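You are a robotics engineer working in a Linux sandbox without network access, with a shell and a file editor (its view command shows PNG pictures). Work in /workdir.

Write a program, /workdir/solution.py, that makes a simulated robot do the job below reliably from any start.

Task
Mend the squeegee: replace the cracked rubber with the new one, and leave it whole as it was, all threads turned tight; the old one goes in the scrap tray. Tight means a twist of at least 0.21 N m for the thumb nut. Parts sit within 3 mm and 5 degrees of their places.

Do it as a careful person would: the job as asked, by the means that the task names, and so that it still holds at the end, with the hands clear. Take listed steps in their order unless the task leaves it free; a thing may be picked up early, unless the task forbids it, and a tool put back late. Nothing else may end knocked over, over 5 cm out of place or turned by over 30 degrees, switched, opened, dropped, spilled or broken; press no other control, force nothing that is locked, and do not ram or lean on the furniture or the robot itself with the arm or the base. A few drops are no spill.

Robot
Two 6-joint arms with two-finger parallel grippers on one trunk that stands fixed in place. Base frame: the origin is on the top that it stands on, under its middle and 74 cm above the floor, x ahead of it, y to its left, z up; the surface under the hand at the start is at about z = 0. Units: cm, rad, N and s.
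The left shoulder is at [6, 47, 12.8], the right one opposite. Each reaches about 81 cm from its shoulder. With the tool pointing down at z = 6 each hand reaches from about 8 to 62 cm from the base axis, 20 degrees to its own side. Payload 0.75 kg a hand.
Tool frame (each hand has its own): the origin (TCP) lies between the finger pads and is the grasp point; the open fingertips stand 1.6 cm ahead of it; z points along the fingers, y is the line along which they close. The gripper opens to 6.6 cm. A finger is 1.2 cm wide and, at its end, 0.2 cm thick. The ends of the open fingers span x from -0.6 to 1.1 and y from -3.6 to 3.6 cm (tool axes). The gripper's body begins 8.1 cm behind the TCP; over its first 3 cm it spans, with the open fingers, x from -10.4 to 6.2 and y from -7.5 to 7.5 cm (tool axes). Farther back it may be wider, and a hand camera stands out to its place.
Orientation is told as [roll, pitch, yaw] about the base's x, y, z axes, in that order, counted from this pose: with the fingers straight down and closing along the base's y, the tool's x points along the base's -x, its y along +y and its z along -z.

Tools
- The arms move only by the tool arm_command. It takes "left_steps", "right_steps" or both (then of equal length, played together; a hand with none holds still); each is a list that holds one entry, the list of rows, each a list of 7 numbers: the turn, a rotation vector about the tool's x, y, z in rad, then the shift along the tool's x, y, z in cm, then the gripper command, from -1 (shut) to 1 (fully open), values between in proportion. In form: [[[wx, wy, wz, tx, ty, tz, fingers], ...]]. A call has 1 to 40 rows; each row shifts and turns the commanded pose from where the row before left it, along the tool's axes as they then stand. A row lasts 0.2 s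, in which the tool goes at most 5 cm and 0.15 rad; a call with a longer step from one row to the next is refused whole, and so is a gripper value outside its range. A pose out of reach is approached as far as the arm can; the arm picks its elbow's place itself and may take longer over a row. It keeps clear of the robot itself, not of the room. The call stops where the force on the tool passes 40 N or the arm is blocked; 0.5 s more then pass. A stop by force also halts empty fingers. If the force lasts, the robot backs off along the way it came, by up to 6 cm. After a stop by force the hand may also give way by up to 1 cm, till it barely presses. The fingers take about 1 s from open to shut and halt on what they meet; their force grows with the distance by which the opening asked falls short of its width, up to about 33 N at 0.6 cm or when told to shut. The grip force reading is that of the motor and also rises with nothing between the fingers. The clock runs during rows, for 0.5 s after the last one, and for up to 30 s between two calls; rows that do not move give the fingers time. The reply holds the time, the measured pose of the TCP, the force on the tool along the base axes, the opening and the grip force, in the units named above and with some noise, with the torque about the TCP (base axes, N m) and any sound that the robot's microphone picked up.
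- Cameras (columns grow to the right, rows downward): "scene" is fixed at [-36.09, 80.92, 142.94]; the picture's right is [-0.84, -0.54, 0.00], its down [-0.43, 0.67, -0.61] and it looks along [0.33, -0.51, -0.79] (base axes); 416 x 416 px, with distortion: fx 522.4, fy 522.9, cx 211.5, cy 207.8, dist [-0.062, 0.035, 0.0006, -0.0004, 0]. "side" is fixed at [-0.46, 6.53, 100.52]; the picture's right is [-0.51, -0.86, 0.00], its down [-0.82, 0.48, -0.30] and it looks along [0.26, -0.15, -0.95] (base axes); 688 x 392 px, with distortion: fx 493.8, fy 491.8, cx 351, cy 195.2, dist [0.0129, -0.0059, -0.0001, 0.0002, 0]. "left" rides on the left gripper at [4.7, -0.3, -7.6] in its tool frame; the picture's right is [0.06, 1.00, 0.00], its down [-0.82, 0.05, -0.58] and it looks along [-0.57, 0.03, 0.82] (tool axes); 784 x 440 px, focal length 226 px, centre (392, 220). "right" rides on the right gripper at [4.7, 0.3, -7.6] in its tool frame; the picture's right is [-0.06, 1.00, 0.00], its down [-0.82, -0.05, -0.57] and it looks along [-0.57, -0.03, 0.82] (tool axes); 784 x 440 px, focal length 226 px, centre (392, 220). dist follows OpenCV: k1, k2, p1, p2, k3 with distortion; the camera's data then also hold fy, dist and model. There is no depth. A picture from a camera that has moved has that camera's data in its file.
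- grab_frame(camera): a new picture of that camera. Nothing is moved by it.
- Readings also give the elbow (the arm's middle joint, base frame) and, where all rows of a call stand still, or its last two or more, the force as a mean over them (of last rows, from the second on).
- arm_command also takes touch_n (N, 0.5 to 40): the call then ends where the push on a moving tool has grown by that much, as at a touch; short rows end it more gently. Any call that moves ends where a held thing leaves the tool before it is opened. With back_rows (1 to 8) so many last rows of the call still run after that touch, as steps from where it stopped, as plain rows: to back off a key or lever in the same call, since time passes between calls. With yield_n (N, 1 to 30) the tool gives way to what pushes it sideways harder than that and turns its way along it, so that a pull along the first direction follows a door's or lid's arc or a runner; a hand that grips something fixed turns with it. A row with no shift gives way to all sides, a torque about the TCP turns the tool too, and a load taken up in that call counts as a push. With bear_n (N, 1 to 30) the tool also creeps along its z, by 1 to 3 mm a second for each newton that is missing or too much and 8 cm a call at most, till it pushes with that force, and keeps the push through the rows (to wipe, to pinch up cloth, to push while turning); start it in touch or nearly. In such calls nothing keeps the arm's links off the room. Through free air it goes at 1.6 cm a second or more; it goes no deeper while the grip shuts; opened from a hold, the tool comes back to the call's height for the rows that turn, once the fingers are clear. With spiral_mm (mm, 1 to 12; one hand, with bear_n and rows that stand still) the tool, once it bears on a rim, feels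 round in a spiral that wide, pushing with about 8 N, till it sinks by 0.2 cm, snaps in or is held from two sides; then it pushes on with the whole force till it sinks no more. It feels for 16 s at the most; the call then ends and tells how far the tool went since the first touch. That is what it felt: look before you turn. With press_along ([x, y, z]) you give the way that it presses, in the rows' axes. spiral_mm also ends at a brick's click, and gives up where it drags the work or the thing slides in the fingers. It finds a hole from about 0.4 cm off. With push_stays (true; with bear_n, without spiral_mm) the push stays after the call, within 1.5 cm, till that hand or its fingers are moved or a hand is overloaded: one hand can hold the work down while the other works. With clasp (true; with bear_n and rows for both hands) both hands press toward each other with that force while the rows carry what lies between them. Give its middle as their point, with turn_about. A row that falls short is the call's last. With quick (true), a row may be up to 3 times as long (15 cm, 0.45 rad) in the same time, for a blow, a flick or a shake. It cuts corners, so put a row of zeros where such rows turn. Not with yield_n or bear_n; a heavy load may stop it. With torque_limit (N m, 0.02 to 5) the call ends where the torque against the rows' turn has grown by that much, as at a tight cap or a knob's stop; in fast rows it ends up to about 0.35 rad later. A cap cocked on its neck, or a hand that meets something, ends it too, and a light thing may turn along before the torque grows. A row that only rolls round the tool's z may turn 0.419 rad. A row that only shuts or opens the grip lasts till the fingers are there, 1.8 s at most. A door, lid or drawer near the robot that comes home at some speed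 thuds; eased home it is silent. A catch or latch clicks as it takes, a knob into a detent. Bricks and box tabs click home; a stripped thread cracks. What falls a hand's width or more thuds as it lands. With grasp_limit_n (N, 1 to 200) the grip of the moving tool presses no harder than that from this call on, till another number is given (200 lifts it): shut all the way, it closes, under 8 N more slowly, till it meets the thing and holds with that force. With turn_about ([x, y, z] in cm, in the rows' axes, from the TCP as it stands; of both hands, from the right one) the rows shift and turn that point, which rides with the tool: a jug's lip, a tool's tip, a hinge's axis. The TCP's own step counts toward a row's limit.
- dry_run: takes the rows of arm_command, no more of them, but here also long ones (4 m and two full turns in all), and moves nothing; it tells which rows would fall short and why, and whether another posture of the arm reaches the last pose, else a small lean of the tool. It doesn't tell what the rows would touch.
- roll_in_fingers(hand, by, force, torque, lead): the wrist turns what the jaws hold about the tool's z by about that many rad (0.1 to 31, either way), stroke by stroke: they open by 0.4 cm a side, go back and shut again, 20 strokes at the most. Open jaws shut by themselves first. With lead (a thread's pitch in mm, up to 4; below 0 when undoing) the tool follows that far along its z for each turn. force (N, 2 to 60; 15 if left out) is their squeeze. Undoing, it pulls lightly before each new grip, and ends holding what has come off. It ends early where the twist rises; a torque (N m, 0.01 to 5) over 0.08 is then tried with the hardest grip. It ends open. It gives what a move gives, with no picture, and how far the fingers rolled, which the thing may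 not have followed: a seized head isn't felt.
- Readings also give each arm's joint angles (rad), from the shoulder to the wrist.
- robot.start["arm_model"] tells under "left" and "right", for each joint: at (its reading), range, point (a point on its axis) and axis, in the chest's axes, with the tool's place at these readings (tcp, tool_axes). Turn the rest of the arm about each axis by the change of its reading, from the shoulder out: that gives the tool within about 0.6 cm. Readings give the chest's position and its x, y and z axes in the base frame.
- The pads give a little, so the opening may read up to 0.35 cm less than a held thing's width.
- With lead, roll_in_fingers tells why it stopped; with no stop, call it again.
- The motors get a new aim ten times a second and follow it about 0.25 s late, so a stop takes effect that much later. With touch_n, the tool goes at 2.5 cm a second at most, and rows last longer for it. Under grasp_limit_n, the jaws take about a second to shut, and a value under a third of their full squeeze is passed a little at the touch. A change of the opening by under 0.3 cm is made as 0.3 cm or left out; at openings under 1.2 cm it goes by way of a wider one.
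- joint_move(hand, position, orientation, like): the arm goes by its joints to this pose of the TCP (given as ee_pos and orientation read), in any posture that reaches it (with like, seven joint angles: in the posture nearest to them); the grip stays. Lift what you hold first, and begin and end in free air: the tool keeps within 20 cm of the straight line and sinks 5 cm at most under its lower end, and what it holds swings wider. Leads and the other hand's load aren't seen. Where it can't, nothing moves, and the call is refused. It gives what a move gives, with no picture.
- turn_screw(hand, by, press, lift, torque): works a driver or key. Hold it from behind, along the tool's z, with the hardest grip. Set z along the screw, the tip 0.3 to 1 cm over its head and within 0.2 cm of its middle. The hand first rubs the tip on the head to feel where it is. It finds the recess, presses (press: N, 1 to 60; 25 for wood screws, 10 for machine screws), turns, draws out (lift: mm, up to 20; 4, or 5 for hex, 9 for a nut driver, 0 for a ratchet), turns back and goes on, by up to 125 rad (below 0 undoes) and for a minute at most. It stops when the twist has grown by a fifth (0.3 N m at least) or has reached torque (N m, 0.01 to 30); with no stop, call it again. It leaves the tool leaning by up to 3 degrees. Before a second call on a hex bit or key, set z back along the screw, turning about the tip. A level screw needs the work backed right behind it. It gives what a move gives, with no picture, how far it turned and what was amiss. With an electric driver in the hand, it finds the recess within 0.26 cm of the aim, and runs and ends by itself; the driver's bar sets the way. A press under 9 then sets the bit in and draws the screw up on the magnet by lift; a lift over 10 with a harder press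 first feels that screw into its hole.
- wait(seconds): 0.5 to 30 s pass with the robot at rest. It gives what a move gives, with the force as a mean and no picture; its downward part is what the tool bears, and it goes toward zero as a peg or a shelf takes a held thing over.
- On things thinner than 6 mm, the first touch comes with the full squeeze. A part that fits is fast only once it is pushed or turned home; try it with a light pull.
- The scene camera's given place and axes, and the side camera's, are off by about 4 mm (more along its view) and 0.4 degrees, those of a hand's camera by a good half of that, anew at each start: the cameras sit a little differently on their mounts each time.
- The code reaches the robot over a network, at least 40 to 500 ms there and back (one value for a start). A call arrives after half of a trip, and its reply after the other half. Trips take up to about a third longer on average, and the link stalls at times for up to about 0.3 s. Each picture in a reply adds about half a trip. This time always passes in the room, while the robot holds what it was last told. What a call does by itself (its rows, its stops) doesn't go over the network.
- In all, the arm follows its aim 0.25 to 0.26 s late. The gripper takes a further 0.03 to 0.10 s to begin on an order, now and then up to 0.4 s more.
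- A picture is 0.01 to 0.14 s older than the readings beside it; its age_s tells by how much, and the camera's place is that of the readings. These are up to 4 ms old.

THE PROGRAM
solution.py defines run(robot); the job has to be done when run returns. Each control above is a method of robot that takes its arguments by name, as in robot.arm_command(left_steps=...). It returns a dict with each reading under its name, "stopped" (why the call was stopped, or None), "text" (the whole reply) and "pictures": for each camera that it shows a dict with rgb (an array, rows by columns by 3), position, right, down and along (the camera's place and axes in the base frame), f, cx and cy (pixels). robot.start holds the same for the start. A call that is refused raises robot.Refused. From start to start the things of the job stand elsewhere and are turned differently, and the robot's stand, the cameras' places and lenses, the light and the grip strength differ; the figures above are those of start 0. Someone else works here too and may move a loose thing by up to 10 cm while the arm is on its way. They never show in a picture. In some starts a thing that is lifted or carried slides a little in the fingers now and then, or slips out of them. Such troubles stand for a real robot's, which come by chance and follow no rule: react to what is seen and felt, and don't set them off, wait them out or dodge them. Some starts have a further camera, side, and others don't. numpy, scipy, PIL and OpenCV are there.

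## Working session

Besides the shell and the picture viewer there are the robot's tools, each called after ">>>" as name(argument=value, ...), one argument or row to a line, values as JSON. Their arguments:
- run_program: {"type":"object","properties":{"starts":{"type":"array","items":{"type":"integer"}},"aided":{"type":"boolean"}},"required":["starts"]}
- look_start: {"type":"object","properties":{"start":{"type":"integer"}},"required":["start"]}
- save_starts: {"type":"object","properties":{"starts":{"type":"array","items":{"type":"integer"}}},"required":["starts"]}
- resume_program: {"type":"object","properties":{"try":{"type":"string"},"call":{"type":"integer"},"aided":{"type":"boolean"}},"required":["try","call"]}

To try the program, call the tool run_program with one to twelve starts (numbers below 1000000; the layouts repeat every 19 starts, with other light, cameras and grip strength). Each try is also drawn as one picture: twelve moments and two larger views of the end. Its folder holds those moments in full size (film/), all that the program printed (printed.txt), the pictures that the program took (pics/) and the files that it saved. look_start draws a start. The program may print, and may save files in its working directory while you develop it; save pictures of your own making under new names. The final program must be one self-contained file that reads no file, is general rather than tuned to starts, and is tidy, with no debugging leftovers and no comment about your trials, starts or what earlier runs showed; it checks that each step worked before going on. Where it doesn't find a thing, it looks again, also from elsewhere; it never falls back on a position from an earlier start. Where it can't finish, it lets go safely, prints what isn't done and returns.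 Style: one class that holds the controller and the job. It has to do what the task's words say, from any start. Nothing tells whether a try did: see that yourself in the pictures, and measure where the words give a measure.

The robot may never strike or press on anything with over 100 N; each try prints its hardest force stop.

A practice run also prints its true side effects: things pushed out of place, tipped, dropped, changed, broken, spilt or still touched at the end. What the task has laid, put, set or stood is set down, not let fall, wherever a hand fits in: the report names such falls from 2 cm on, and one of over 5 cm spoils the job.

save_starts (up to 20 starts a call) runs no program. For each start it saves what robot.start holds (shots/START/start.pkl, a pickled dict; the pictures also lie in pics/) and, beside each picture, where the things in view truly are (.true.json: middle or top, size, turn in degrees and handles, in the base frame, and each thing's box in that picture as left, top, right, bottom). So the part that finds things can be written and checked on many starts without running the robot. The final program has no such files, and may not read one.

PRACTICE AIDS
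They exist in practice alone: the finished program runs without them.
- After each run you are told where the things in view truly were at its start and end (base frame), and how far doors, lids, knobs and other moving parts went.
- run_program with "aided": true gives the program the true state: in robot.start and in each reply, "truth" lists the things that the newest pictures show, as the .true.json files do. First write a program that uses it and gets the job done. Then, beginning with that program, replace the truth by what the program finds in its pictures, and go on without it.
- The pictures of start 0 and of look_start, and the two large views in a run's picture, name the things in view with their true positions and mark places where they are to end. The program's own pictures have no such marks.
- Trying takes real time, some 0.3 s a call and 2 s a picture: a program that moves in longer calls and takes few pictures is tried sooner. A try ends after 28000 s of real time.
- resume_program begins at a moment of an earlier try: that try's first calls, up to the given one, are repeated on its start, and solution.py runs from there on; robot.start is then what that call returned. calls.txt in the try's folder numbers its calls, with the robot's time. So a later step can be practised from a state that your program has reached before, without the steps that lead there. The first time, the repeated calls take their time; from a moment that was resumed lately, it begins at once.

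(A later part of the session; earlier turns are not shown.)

```bash
cd /workdir; sed -n 1,290p src/f_job.py
```

```text
    # ------------------------------------------------------------ planning

    def grip_pose(self, name, yaw):
        """The tool's pose for gripping a part in its middle, with a heading as near to `yaw` as it allows."""
        part, form = self.where(name), self.bodies[name].shape
        turn, tips = yaw - yaw_of(part), form.tips + 0.7 * abs(part[2, 1])  # if it leans, one finger stands lower
        return part @ downward((0, 0, TIP + tips), turn if form.round else turn - wrap(turn, np.pi))

    def goals(self, name):
        """The poses in which a part may end."""
        if name == "old":
            return [self.where("tray") @ flat(0, 0, TRAY_FLOOR, turn) for turn in (0, np.pi)]
        # A hand that brings a nut facing the nearer end would hide all that tells its place along the strip.
        turns = TURNS[2:-1] + np.pi * (SEATS[name][0, 3] < 0) if name in NUTS else [0]
        return [self.where("handle") @ SEATS[name] @ flat(yaw=turn) for turn in turns]

    def strain(self, arm, tool):
        """A cost for working near the limits of an arm's reach."""
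        return shortfall(self.ease_at(arm, tool), EASY, 0.3)

    def effort(self, arm, tool):
        """A small cost that prefers, of equally easy ways, the one nearest to where a hand is."""
        roll = wrap(self.bearing(arm, *tool[:2, 3]) - heading(tool))
        distance = np.linalg.norm(tool[:2, 3] - self.where(arm.name)[:2, 3])
        return 0.01 * distance + 0.1 * abs(roll - arm.side * arm.angles[5])

    def in_others(self, name, points):
        """Whether any of these points lie within another part than this one."""
        return any(in_solid(self.bodies[other].shape, carry(inverse(self.where(other)), points)).any()
                   for other in SHAPES if other != name)

    def hindrance(self, name, tool):
        """A cost for fingers that would come down on or just beside another part, and for like grips that failed."""
        across = SWEPT + (0, self.bodies[name].shape.width / 2, 0)
        swept = np.r_[across, across * (1, -1, 1)]
        hit, grazed = (self.in_others(name, carry(tool, swept * (spread, 1, 1))) for spread in (1, 2))
        alike = [np.linalg.norm(untwist(inverse(tool) @ failed) * [1, 1, 1, 3, 3, 3]) < 2
                 for failed in self.failed_grips[name]]
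        return max(30 * hit, 8 * grazed) + 6 * sum(alike)

    def plan(self, name, goals):
        """The easiest way to take a part, and whether that grip gets it to a goal without setting it down."""
        part, ways = self.where(name), []
        form = self.bodies[name].shape
        turns, shifts = TURNS if form.round else (0, np.pi), [0] if name in NUTS else (0, -3, 3, -6, 6, -7.5, 7.5)
        flank = form.edges["point"][:, 2].max() if abs(form.tipped) > 40 else form.top
        lifts, leans = np.arange(0, flank - form.tips - 0.3, 0.25), (0, REACHING_LEAN) if name in NUTS else [0]
        for arm, turn, shift, lift, lean in product(self.arms.values(), turns, shifts, lifts, leans):
            tool = self.grip_pose(name, yaw_of(part) + turn) @ frame((shift, 0, -lift)) @ leaning(lean)
            start = self.strain(arm, tool) + self.effort(arm, tool) + self.hindrance(name, tool)
            ends = [np.inf] if lean else [self.strain(arm, goal @ inverse(part) @ tool) + abs(shift) for goal in goals]
            start, end = start + abs(shift) + 10 * lift + 25 * abs(lean), min(ends, default=0.0)
            ways.append(Record(arm=arm, tool=tool, start=start, end=end))
        by_halves = min(way.end for way in ways) + 8
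        way = min(ways, key=lambda way: way.start + min(way.end, by_halves))
        return way, way.end < by_halves

    def room_map(self):
        """For each cell of the top: its distance from the known things and from any others that show."""
        cells = np.dstack([CELLS, np.zeros(CELLS.shape[:2])])
        gaps = [box_distance(carry(inverse(self.where(name)), cells), self.footprint(name))
                - 10 * (name in self.missing) for name in SHAPES if self.on(name) is None and name in self.seen]
        gaps += [np.linalg.norm(CELLS - (x, y), axis=-1) - radius for x, y, radius in POSTS]
        if self.board is not None:
            under_board = (-BOARD_WIDTH / 2, BOARD_WIDTH / 2, 0, BOARD_DEPTH)
            gaps.append(box_distance(carry(inverse(self.board), cells), under_board) - 4.0)
        room = np.min(gaps, axis=0)
        strange = np.any([not_bare(view) for view in self.fixed_views()], axis=0) & (room > 4)
        strange = cv2.morphologyEx(strange.astype(np.uint8), cv2.MORPH_OPEN, np.ones((4, 4), np.uint8))
        return np.minimum(room, cv2.distanceTransform(1 - strange, cv2.DIST_L2, 5) * CELL).astype(np.float32)

    def free_spot(self, arm, name, goals):
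        """A free place on the top for the held part, from which it can be taken on to one of the goals."""
        room, part, tool = self.room_map(), self.where(name), self.where(arm.name)
        turn, best, (x, y) = heading(tool) - yaw_of(part), (np.inf, None), CELLS[::2, ::2].transpose(2, 0, 1)
        half = int(LENGTH / 2 / CELL) + 1
        around = np.stack(np.meshgrid(*[np.arange(-half, half + 1) * CELL] * 2, [0.0], indexing="ij"), -1)[:, :, 0]
        ends = [(max(self.ease(other, *carry(goal, (0, 0, TIP)), yaw_of(goal) + flip) for goal in goals), other, flip)
                for other in self.arms.values() for flip in (0, np.pi) if goals] or [(EASY, arm, turn)]
        onward = [(other, flip) for end, other, flip in ends if end >= min(max(end[0] for end in ends), ENOUGH)]
        spans = [np.hypot(x - each.shoulder[0], y - each.shoulder[1]) for each in self.arms.values()]
        shared = np.max(spans, axis=0) < ARM_SPAN + 2
        general = 0.1 * np.hypot(x - part[0, 3], y - part[1, 3]) + np.maximum(12 - x, 0) + 1.5 * shared
        for change in np.arange(-12, 12) * np.pi / 12:
            yaw = yaw_of(part) + change
            covered = (box_distance(carry(flat(yaw=-yaw), around), SHAPES[name].box) < 0.1).astype(np.uint8)
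            dx, dy, _ = carry(flat(yaw=change), tool[:3, 3] - part[:3, 3])
            ease = np.minimum(self.ease(arm, x + dx, y + dy, TIP, yaw + turn),
                              np.max([self.ease(other, x, y, TIP, yaw + flip) for other, flip in onward], axis=0))
            cost = (general + 0.5 * abs(change) + shortfall(cv2.erode(room, covered)[::2, ::2], 4.0, 1.5)
                    + shortfall(ease, EASY, 1.2) / 2)
            cell = np.unravel_index(cost.argmin(), cost.shape)
            best = min(best, (cost[cell], flat(x[cell], y[cell], yaw=yaw)), key=lambda spot: spot[0])
        return best[1]

    def tipping_spot(self, arm):
        """A free place on the top for a nut, with room for the hand to lean both ways across the arm."""
        (x, y), here = CELLS[::2, ::2].transpose(2, 0, 1), self.where(arm.name)
        yaw = self.bearing(arm, x, y) + np.pi / 2
        steps = np.arange(-15, 19, 3.0)[:, None, None]
        xs, ys = x + steps * np.cos(yaw), y + steps * np.sin(yaw)
        room = sample(self.room_map(), np.stack([ys - CELLS[0, 0, 1], xs - CELLS[0, 0, 0]], -1) / CELL).min(0)
        cost = (shortfall(room, 8.0, 5.0) + shortfall(self.ease(arm, xs, ys, TIP, yaw).min(0), 2 * EASY, 1.2)
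                + 0.1 * np.hypot(x - here[0, 3], y - here[1, 3]) + np.maximum(12 - xs.min(0), 0))
        cell = np.unravel_index(cost.argmin(), cost.shape)
        return flat(x[cell], y[cell], yaw=yaw[cell])

    # ------------------------------------------------------------ taking and putting

    def overlook(self, arm, name, yaw):
        """Look at a part from above; if it has been moved, the plan has to be made anew."""
        root, before, tipped = self.root(name), self.where(name), self.tipped(name)
        self.hover(arm, root, yaw)
        if not self.sight(arm, root):
            self.miss_part(root)
        change = untwist(inverse(before) @ self.where(name))
        turned = abs(change[5]) > 1 and not self.bodies[name].shape.round
        if np.linalg.norm(change[:2]) > 4 or turned or abs(self.tipped(name) - tipped) > 25:
            raise Trouble(f"the {LABELS[root]} has been moved")

    def approach(self, arm, name, yaw, offset=np.eye(4)):
        """Bring the open fingers round a part, with that offset from the plain grip."""
        self.open_for(arm, name)
        self.overlook(arm, name, yaw)
        self.travel(arm, self.grip_pose(name, yaw) @ offset)
        if self.on(name):
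            self.check_place(arm, name)
        for height in (3.5, 0.0):
            self.reach(arm, raised(self.grip_pose(name, yaw) @ offset, height), 0.25)
            self.track(arm, name)
        self.reach(arm, self.grip_pose(name, yaw) @ offset, 0.15)
        if self.miss(arm, self.grip_pose(name, yaw) @ offset) > 0.5:
            raise Trouble(f"the fingers don't get round the {LABELS[name]}")

    def push_clear(self, name):
        """Push a fallen bar along its length if the fingers don't fit round it where it lies."""
        if name in NUTS or name not in self.fallen or self.hindrance(name, self.plan(name, [])[0].tool) < 10:
            return

        def axis(*places):
            points = [(x, 0, SHAPES[name].middle - 0.2) for x in places]
            return carry(self.where(name) @ self.bodies[name].shape.lie, points)

        def stroke(sign, yaw):
            ends = axis(-sign * (LENGTH / 2 + 2.0), sign * (PUSH - LENGTH / 2))
            return [downward(point + TIP * UP, yaw) for point in ends]

        def cost(arm, sign, yaw):
            later = flat(*(axis(sign * (PUSH + 7.0)) - axis(0.0))[0]) @ self.grip_pose(name, yaw)
            beyond = sign * np.r_[-LENGTH / 2 - np.linspace(0.5, 3.0, 6), LENGTH / 2 + np.linspace(0.5, PUSH, 10)]
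            return (sum(self.strain(arm, tool) for tool in [*stroke(sign, yaw), later])
                    + self.hindrance(name, later) + 40 * self.in_others(name, axis(*beyond)))

        along = yaw_of(self.where(name))
        arm, sign, yaw = min(product(self.arms.values(), (1, -1), (along, along + np.pi)), key=lambda way: cost(*way))
        self.set_gap(arm, FULL_GAP)
        self.overlook(arm, name, yaw)
        start, end = stroke(sign, yaw)
        self.set_gap(arm, 0.0)
        self.travel(arm, start)
        self.reach(arm, raised(start, 3.5), 0.25)
        self.move(arm, start, 0.7)
        self.move(arm, end, 0.7, touching=True)
        self.bodies[name].pose = self.where(name) @ flat(sign * PUSH)
        self.loosen(name, 1.0)
        self.rise(arm)
        self.set_gap(arm, FULL_GAP)
        self.overlook(arm, name, yaw)

    def take(self, arm, name, tool):
        root, yaw = self.root(name), heading(tool)
        self.failed_grips[name].append(tool)
        self.approach(arm, name, yaw, inverse(self.grip_pose(name, yaw)) @ tool)
        self.shut_on(arm, name)
        self.failed_grips[name].clear()
        self.hold(arm, name)
        gripped, lift = self.where(arm.name), STUD_TOP + 1.0 - self.where(name)[2, 3]
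        self.move(arm, raised(gripped, lift), 0.7)
        self.loosen(root, 0.3)
        self.check_hold(arm, name)
        if root == "handle" and self.handle_hangs(arm, lift):
            self.move(arm, gripped, 0.5, touching=True)
            self.let_go(arm, name)
            self.assume(name, "handle", SEATS[name])
            raise Trouble(f"the {LABELS[name]} has jammed on the studs")

    def handle_hangs(self, arm, lift):
        """Whether the handle has come up with a part that was lifted that far off it."""
        view, hanging = self.view_from(arm), (SHAPES["handle"], raised(self.where("handle"), lift), ASKEW)
        stayed, came = (self.match(arm, view, "handle", guess) for guess in (None, hanging))
        return agreement(came, "handle") > agreement(stayed, "handle") + AGREED

    def hold(self, arm, name):
        body = self.bodies[name]
        if body.shape.round:
            body.pose = body.pose @ flat(yaw=heading(self.where(arm.name)) - yaw_of(self.where(name)))
        self.hand_over(name, arm.name)
        self.fallen.discard(name)
        if name in ("old", "new") and not self.tipped(name):
            self.bodies[name].shape = rubber(SHAPES[name].paint, min(arm.gap + 0.05, RUBBER_WIDTH))

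    def check_hold(self, arm, name):
        if not self.grips(arm, name):
            raise Trouble(f"the {LABELS[name]} has slipped out")
        self.shows(arm, name)

    def tool_for(self, name, pose):
        """The tool's pose that puts the held part at this pose."""
        return pose @ inverse(self.bodies[name].pose)

    def set_down(self, arm, name, pose, parent=None):
        self.travel(arm, self.tool_for(name, pose))
        self.check_hold(arm, name)
        self.reach(arm, self.tool_for(name, raised(pose, 1.2)), 0.3)
        self.move(arm, self.tool_for(name, raised(pose, -0.1)), 0.5, touching=True)
        self.let_go(arm, name)
        lying = flat(*self.where(name)[:2, 3], pose[2, 3], yaw_of(self.where(name)))
        self.assume(name, parent, inverse(self.where(parent)) @ lying if parent else lying)
        self.seen.add(name)
        self.rise(arm)
        self.check_place(arm, name)

    def check_place(self, arm, name):
        """Look whether a part lies where it was put, even if the handle or the tray has shifted with it."""
        root = self.root(name)
        if self.bodies[name].shape.steady:
            if self.shows(arm, name, root) or root != name and self.sight(arm, root) and self.shows(arm, name, root):
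                return
        self.lose(name)
        raise Trouble(f"the {LABELS[name]} doesn't lie where it was put")

    def set_aside(self, arm, name, goals=()):
        """Put the held part on a free place; if it is held on edge, lean it so that it comes to lie flat."""
        needs_room = name in NUTS and (self.tipped(name) or self.bodies[name].pose[2, 2] > -0.9)
        spot = self.tipping_spot(arm) if needs_room else self.free_spot(arm, name, goals)
        if arm.gap < 0.65 * SHAPES[name].width:
            spot = spot @ twist(np.array([0, 0, 0.4, -0.5 * np.sign(self.tipped(name)), 0, 0]))
        self.set_down(arm, name, spot)

    def peek(self, arm, name, root, goal):
        """With a part in the hand, look past it at where it is to go."""
        tool, view = self.tool_for(name, raised(goal, STUD_TOP + 2.5 - goal[2, 3])), self.view_from(arm)

        def merit(pose):
            bodies = self.stage(arm, root)
            bodies[arm.name].pose = pose
            edges = outline(view, bodies)
            along, across = (((edges.owner != name) & (edges.lengthwise == way)).sum() for way in (True, False))
            return min(along, 25) + min(across, 80) - 4 * np.linalg.norm(pose[:2, 3] - tool[:2, 3])

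        shifts = [(2.0, 0.0, 0.0)] if name in NUTS else product((4.0, 7.0), (-7.0, -4.0, 4.0, 7.0), [0.0])
        self.travel(arm, max((self.near(arm, tool @ frame(shift)) for shift in shifts), key=merit))
        self.check_hold(arm, name)
        if not self.sight(arm, root):
            self.miss_part(root)

    def easiest_goal(self, arm, name):
        tools = [self.tool_for(name, goal) for goal in self.goals(name)]
        return int(np.argmin([self.strain(arm, tool) + self.effort(arm, tool) for tool in tools]))

    def lay_in_tray(self, arm, name):
        choice = self.easiest_goal(arm, name)
        self.peek(arm, name, "tray", self.goals(name)[choice])
        self.set_down(arm, name, self.goals(name)[choice], "tray")

    def is_under(self, arm, name, height):
        """Look whether the held part has got under that height at its studs."""
        self.loosen("handle", 0.1)
        self.track(arm, name, root="handle")
        holes = [(0, 0, 0)] if name in NUTS else [(x, 0, 0) for x in (-STUD_X, STUD_X)]
        return carry(inverse(self.where("handle")) @ self.where(name), holes)[:, 2].max() < height

    def sinks(self, arm, name, at):
        """Lower the held part over the studs; if it lands on their tops, push it, then feel round for its holes."""
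        for height in (STUD_TOP - 0.55, STUD_TOP - 0.9):
            self.move(arm, at(height), 0.25, touching=True)
            if not self.is_under(arm, name, height + 0.3):
                self.press(arm, 1.1)
                return self.is_under(arm, name, STUD_TOP - 0.45) or self.feels_on(arm, name)
        return True

    def feels_on(self, arm, name):
        """Feel round in a spiral with the held part, and look whether it has gone over the studs."""
        before = self.where(arm.name)
        self.play_rows(arm, [np.zeros(6)] * 3, arm.aim, bear_n=4, spiral_mm=4)
        dragged = (self.where(arm.name) - before)[:2, 3]
        if np.linalg.norm(dragged) > 0.4:
            self.bodies["handle"].pose = flat(*dragged) @ self.where("handle")
        self.loosen("handle", 0.3)
```

```bash
cd /workdir; sed -n 290,560p src/f_job.py; cat tmp/nuteval.py
```

```text
        self.loosen("handle", 0.3)
        return self.is_under(arm, name, STUD_TOP - 0.6)

    def slip_on(self, arm, name):
        """Line the held part's holes up with the studs, lower it over them, and let it go on its seat."""
        choice = self.easiest_goal(arm, name)

        def at(height):
            goal = self.goals(name)[choice]
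            return self.tool_for(name, raised(goal, height - goal[2, 3]))

        for _ in range(2):
            self.peek(arm, name, "handle", self.goals(name)[choice])
            self.travel(arm, at(STUD_TOP))
            self.reach(arm, at(STUD_TOP + 0.8), 0.2)
            for _ in range(5):
                self.track(arm, "handle", name)
                if self.miss(arm, at(STUD_TOP + 0.3)) < 0.07:
                    break
                self.reach(arm, at(STUD_TOP + 0.3), 0.06)
            if self.sinks(arm, name, at):
                break
        else:
            raise Trouble(f"the {LABELS[name]} doesn't go over the studs")
        height = THREAD_TOP if name in NUTS else SEATS[name][2, 3]
        self.move(arm, raised(self.where(arm.name), height - 0.05 - self.where(name)[2, 3]), 0.5, touching=True)
        self.let_go(arm, name)
        self.assume(name, "handle", raised(SEATS[name], height - SEATS[name][2, 3]))
        self.loosen("handle", 0.3)
        self.rise(arm)
        self.check_place(arm, name)

    def take_off(self, name):
        self.push_clear(name)
        way, _ = self.plan(name, [])
        self.take(way.arm, name, way.tool)
        self.set_aside(way.arm, name)
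        return way.arm

    def deliver(self, name):
        """Take a part to where it belongs, or half way if no arm reaches both places."""
        place = "tray" if name == "old" else "handle"
        self.push_clear(name)
        way, direct = self.plan(name, self.goals(name))
        while direct and place not in way.arm.knows:
            self.overlook(way.arm, place, self.bearing(way.arm, *self.where(place)[:2, 3]))
            way, direct = self.plan(name, self.goals(name))
        self.take(way.arm, name, way.tool)
        if not direct:
            self.set_aside(way.arm, name, self.goals(name))
        elif name == "old":
            self.lay_in_tray(way.arm, name)
        else:
            self.slip_on(way.arm, name)

    # ------------------------------------------------------------ the thumb nuts

    def turn_over(self, nut):
        """Take a toppled nut to where there is room, and tip it back onto its collar by quarter turns."""
        arm = self.take_off(nut)
        while self.tipped(nut) in (90, 180):
            spot = self.where(nut)
            self.take(arm, nut, self.grip_pose(nut, yaw_of(spot)) @ leaning(TIPPING_LEAN))
            held, next_form = self.bodies[nut], toppled(SHAPES[nut], self.tipped(nut) - 90)
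            held.pose = held.rest = held.pose @ held.shape.lie @ inverse(next_form.lie)
            held.shape = next_form
            self.set_down(arm, nut, spot)
        self.overlook(arm, nut, heading(self.where(arm.name)))

    def stroke_range(self, nut):
        """The arm that turns a nut best, and the wrist angles between which its hand is clear of the posts."""
        (x, y, z), ways = self.where(nut)[:3, 3], []
        rolls = np.linspace(-ROLL_RANGE, ROLL_RANGE, 58)
        for arm in self.arms.values():
            bearing = self.bearing(arm, x, y)
            gaps = self.clearance(arm, x, y, z + TIP, bearing - rolls)
            clear = gaps >= min(0.0, np.median(gaps))
            runs = np.split(np.arange(len(rolls)), np.flatnonzero(np.diff(clear)) + 1)
            run = max(runs, key=lambda run: clear[run].sum())
            stretch = np.linalg.norm(np.array([x, y, z + TIP + WRIST]) - arm.shoulder)
            score = min(ARM_SPAN - stretch, EASY) * 2 + np.ptp(rolls[run])
            ways.append((score - self.effort(arm, downward((x, y, z), bearing)), arm, rolls[run[0]], rolls[run[-1]]))
        return max(ways, key=lambda way: way[0])[1:]

    def heading_for(self, arm, nut, roll):
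        return self.bearing(arm, *self.where(nut)[:2, 3]) - roll - arm.side * arm.error[5]

    def regrip(self, arm, nut, roll):
        """Let the nut go, roll the wrist back to this angle, and centre the fingers on the nut again."""
        self.let_go(arm, nut)
        self.roll_to(arm, roll)
        self.loosen("handle", 0.3)
        self.track(arm, nut, "handle")
        self.reach(arm, self.grip_pose(nut, heading(self.where(arm.name))), 0.13)

    def height_of(self, nut):
        return self.bodies[nut].pose[2, 3]

    def unscrew(self, nut):
        """Turn a nut off its stud and set it aside. Bearing down keeps the handle from turning with it."""
        arm, low, high = self.stroke_range(nut)
        self.approach(arm, nut, self.heading_for(arm, nut, high))
        self.tightenings[nut] = 0
        expected, loose = 0.0, self.height_of(nut) > CLAMP_TOP + 0.1
        for strokes in range(15 + int(60 / (high - low))):
            expected, yaw = max(expected, self.height_of(nut)), yaw_of(self.where("handle"))
            self.shut_on(arm, nut)
            if strokes == 0 and expected > THREAD_TOP - 0.1 and self.comes_off(arm, nut):
                return self.set_aside(arm, nut)
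            self.press(arm, 0.35 if loose else 0.9)
            stuck = self.roll_to(arm, low, torque_limit=0.2) if loose else self.roll_to(arm, high - 0.7, 0.1)
            expected += (high - arm.side * arm.angles[5]) * PITCH / (2 * np.pi)
            if expected > THREAD_TOP + 0.07 and self.comes_off(arm, nut):
                return self.set_aside(arm, nut)
            self.regrip(arm, nut, high)
            loose = not stuck and abs(wrap(yaw_of(self.where("handle")) - yaw)) < 0.2
        raise Trouble(f"the {LABELS[nut]} doesn't come off")

    def comes_off(self, arm, nut):
        """Lift the gripped nut a little; if the handle comes along, go back down."""
        tool, on_stud = self.where(arm.name), self.bodies[nut].pose
        self.hold(arm, nut)
        self.move(arm, raised(tool, 0.8), 0.4, touching=True)
        self.loosen("handle", 0.3)
        fit = self.match(arm, self.view_from(arm), "handle")
        if min(agreement(fit, nut), agreement(fit, "handle")) > AGREED:
            if (inverse(placed(fit.bodies, "handle")) @ placed(fit.bodies, nut))[2, 3] > on_stud[2, 3] + 0.35:
                self.accept(arm, fit)
                self.move(arm, raised(self.where(arm.name), 1.2), 0.5)
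                return True
        self.move(arm, tool, 0.4, touching=True)
        self.assume(nut, "handle", on_stud)
        return False

    def screw_down(self, nut):
        """Run a nut down its stud and turn it tight."""
        arm, low, high = self.stroke_range(nut)
        self.approach(arm, nut, self.heading_for(arm, nut, low))
        seated, first = self.tightenings[nut] > 0, self.height_of(nut) - CLAMP_TOP
        for strokes in range(15 + int(60 / (high - low))):
            left = self.height_of(nut) - CLAMP_TOP
            if left < -0.3:
                self.lose(nut)
                raise Trouble(f"the {LABELS[nut]} is upside down")
            if left > max(0.25, first + 0.3 - strokes * (high - low) * PITCH / (2 * np.pi)):
                self.unscrew(nut)
                raise Trouble(f"the {LABELS[nut]} didn't run down its stud")
            self.shut_on(arm, nut)
            if seated:
                if self.nip_up(arm, high):
                    self.tightenings[nut] += 1
                    self.let_go(arm, nut)
                    self.loosen("handle", 0.5)
                    return self.rise(arm)
                seated = False
            else:
                depth, pace = (0.25, 0.41) if left > 0.2 else (0.45, 0.15)
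                self.press(arm, depth)
                stopped = self.roll_to(arm, high, pace, torque_limit=0.15)
                seated = stopped is not None and left < 0.25
                if not stopped and left > 0.2:
                    arm.drags.append(arm.twist)
            self.regrip(arm, nut, low)
        raise Trouble(f"the {LABELS[nut]} doesn't get tight")

    def nip_up(self, arm, high):
        """Turn on in small steps till the twist, beyond the wrist's own drag, has three times been over the mark."""
        drag, over = np.mean(arm.drags) if arm.drags else 0.15, 0
        self.press(arm, 0.5)
        for _ in range(16):
            if arm.side * arm.aim[5] > high:
                break
            self.send(arm, [arm.aim + np.r_[np.zeros(5), arm.side * 0.05]] * 2)
            over = over + 1 if arm.twist - drag > TIGHT else 0
            if over == 3:
                return True
        return False

    # ------------------------------------------------------------ the whole job

    def inspect(self, root):
        """Have a last look at the squeegee or the tray, and at each part that belongs there."""
        arm, yaw = self.vantage(root)
        self.set_gap(arm, FULL_GAP)
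        self.overlook(arm, root, yaw)
        for name in SHAPES:
            if self.on(name) == root:
                self.check_place(arm, name)
                if name in NUTS and self.height_of(name) > CLAMP_TOP + 0.15:
                    self.tightenings[name] = 1
                    raise Trouble(f"the {LABELS[name]} stands too high")
        self.unchecked.remove(root)

    def rubbers_over_strip(self):
        """The rubber that has to come off because the strip has fallen at the squeegee and can't be gripped there."""
        gap = box_distance(carry(inverse(self.where("handle")), self.where("strip")[:3, 3]), self.footprint("handle"))
        stuck = "strip" in self.fallen and gap < 5 and len(self.failed_grips["strip"]) >= 3
        return [rubber for rubber in ("old", "new") if stuck and self.on(rubber) == "handle"]

    def steps_left(self):
        """What remains to be done, in order, as (words, step, part)."""
        steps = []
        if self.on("new") != "handle":
            steps += [("unscrew", self.unscrew, nut) for nut in NUTS if self.on(nut) == "handle"]
            steps += [("take off", self.take_off, "strip")] * (self.on("strip") == "handle")
        steps += [("scrap", self.deliver, "old")] * (self.on("old") != "tray")
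        for name in ("new", "strip", *NUTS):
            if self.on(name) != "handle" or self.on("new") != "handle":
                steps.append(("fit", self.deliver, name))
            if name in NUTS and self.tightenings[name] == 0:
                steps.append(("screw down", self.screw_down, name))
        steps += [("tighten again", self.screw_down, nut) for nut in NUTS if self.tightenings[nut] < 2]
        steps += [("check", self.inspect, root) for root in self.unchecked]
        in_the_way = [name for name in sorted(self.fallen) if self.tipped(name) or steps[0][1:] != (self.deliver, name)]
        return ([("find", self.find, name) for name in self.missing]
                + [("turn over", self.turn_over, nut) for nut in NUTS if self.tipped(nut)]
                + [("take off", self.take_off, rubber) for rubber in self.rubbers_over_strip()]
                + [("pick up", self.take_off, name) for name in in_the_way] + steps)

    def recover(self):
        """After trouble: free the hands, and note what they have dropped."""
        for arm in self.arms.values():
            name = self.held_by(arm)
            if name and self.grips(arm, name):
                self.rise(arm)
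                self.set_aside(arm, name)
                continue
            if name:
                self.lose(name)
            if arm.grip == -1:
                self.set_gap(arm, arm.gap + 1.1)
            self.rise(arm)

    def let_down(self):
        """As a last resort: lower what a hand still holds till it rests on whatever is under it, and let it go."""
        for arm in self.arms.values():
            name = self.held_by(arm)
            if name:
                goal = self.angles_for(arm, raised(self.where(arm.name), -self.where(name)[2, 3]), arm.angles)
                self.send(arm, [arm.angles if goal is None else goal], touch_n=8)
                self.let_go(arm, name)
                self.lose(name)
                self.rise(arm)

    def attempt(self, step, *arguments):
        try:
            step(*arguments)
        except (Trouble, self.robot.Refused, ValueError, cv2.error) as trouble:
            print(f"Trouble: {trouble}.")
            return False
        return True

    def run(self):
        tried = []
        self.attempt(self.survey)
        while self.steps_left() and tried.count(self.steps_left()[0]) < 10:
            tried.append(self.steps_left()[0])
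            if not self.attempt(*tried[-1][1:]) and not any(map(self.attempt, [self.recover] * 3 + [self.let_down])):
                break
        for arm in self.arms.values():
            if not self.held_by(arm):
                self.attempt(self.park, arm)
        left = [f"{words} the {LABELS[name]}" for words, _, name in self.steps_left()]
        print("Not done: " + "; ".join(left) + "." if left else "The squeegee is mended.")


def run(robot):
    Mender(robot).run()
exec(open('/workdir/tmp/lib.py').read())
import os
D=pickle.load(open('/workdir/tmp/nutset.pkl','rb'))
def rel(c,a):
    a=unit(np.array(a,float)); x=unit(np.cross(a,(0.01,0.02,1))); return frame(np.array(c)-a,np.c_[x,np.cross(a,x),a])
D+=[('061_start229','nut1',[890,893,900,903],rel((1.45,2.7,2.3),(0,1,0))),('061_start229','nut1',[949,952,955,958,961],None),('061_start230','nut0',[538,541,544,547,550,553],None)]
part=int(sys.argv[1]); out=[]
for k,(run,name,calls,T) in enumerate(D):
    if k%2!=part: continue
    for c in calls:
        if not os.path.exists(f'/workdir/runs/{run}/v{c:04d}.pkl'): continue
        s,arm,v=restore(run,c)
        C=[('track',s.match(arm,v,name))]+[('top',s.match(arm,v,name,(*g,LYING))) for g in s.guesses(v,name,0.0)]
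        for lift in (0.3,1.5,2.7,3.9): C+=[('askew',s.match(arm,v,name,(*g,ASKEW))) for g in s.guesses(v,name,lift)]
        for lift in (0.9,): C+=[('plate',s.match(arm,v,name,(*g,LYING))) for g in s.guesses(v,name,lift) if g[0].steady]
        rows=[]
        for kind,f in C:
            if f is None or agreement(f,name)<.3: continue
            b=f.bodies[name]; P=b.pose@b.shape.lie
            pts=carry(b.pose,b.shape.edges['point']); mid=carry(P,(0,0,1.0))
            rows.append(dict(kind=kind,a=agreement(f,name),s=support(f,name),P=inverse(s.where('handle'))@P,
              borne=[bool(pts[:,2].min()<d or s.in_others(name,pts-d*UP)) for d in (.25,.4,.6)],sunk=[bool(s.in_others(name,mid+(pts-mid)*q)) for q in (.4,.6,.75)]))
        out.append((k,run,name,c,T,rows))
pickle.dump(out,open(f'/workdir/tmp/nuteval{part}.pkl','wb'))
```

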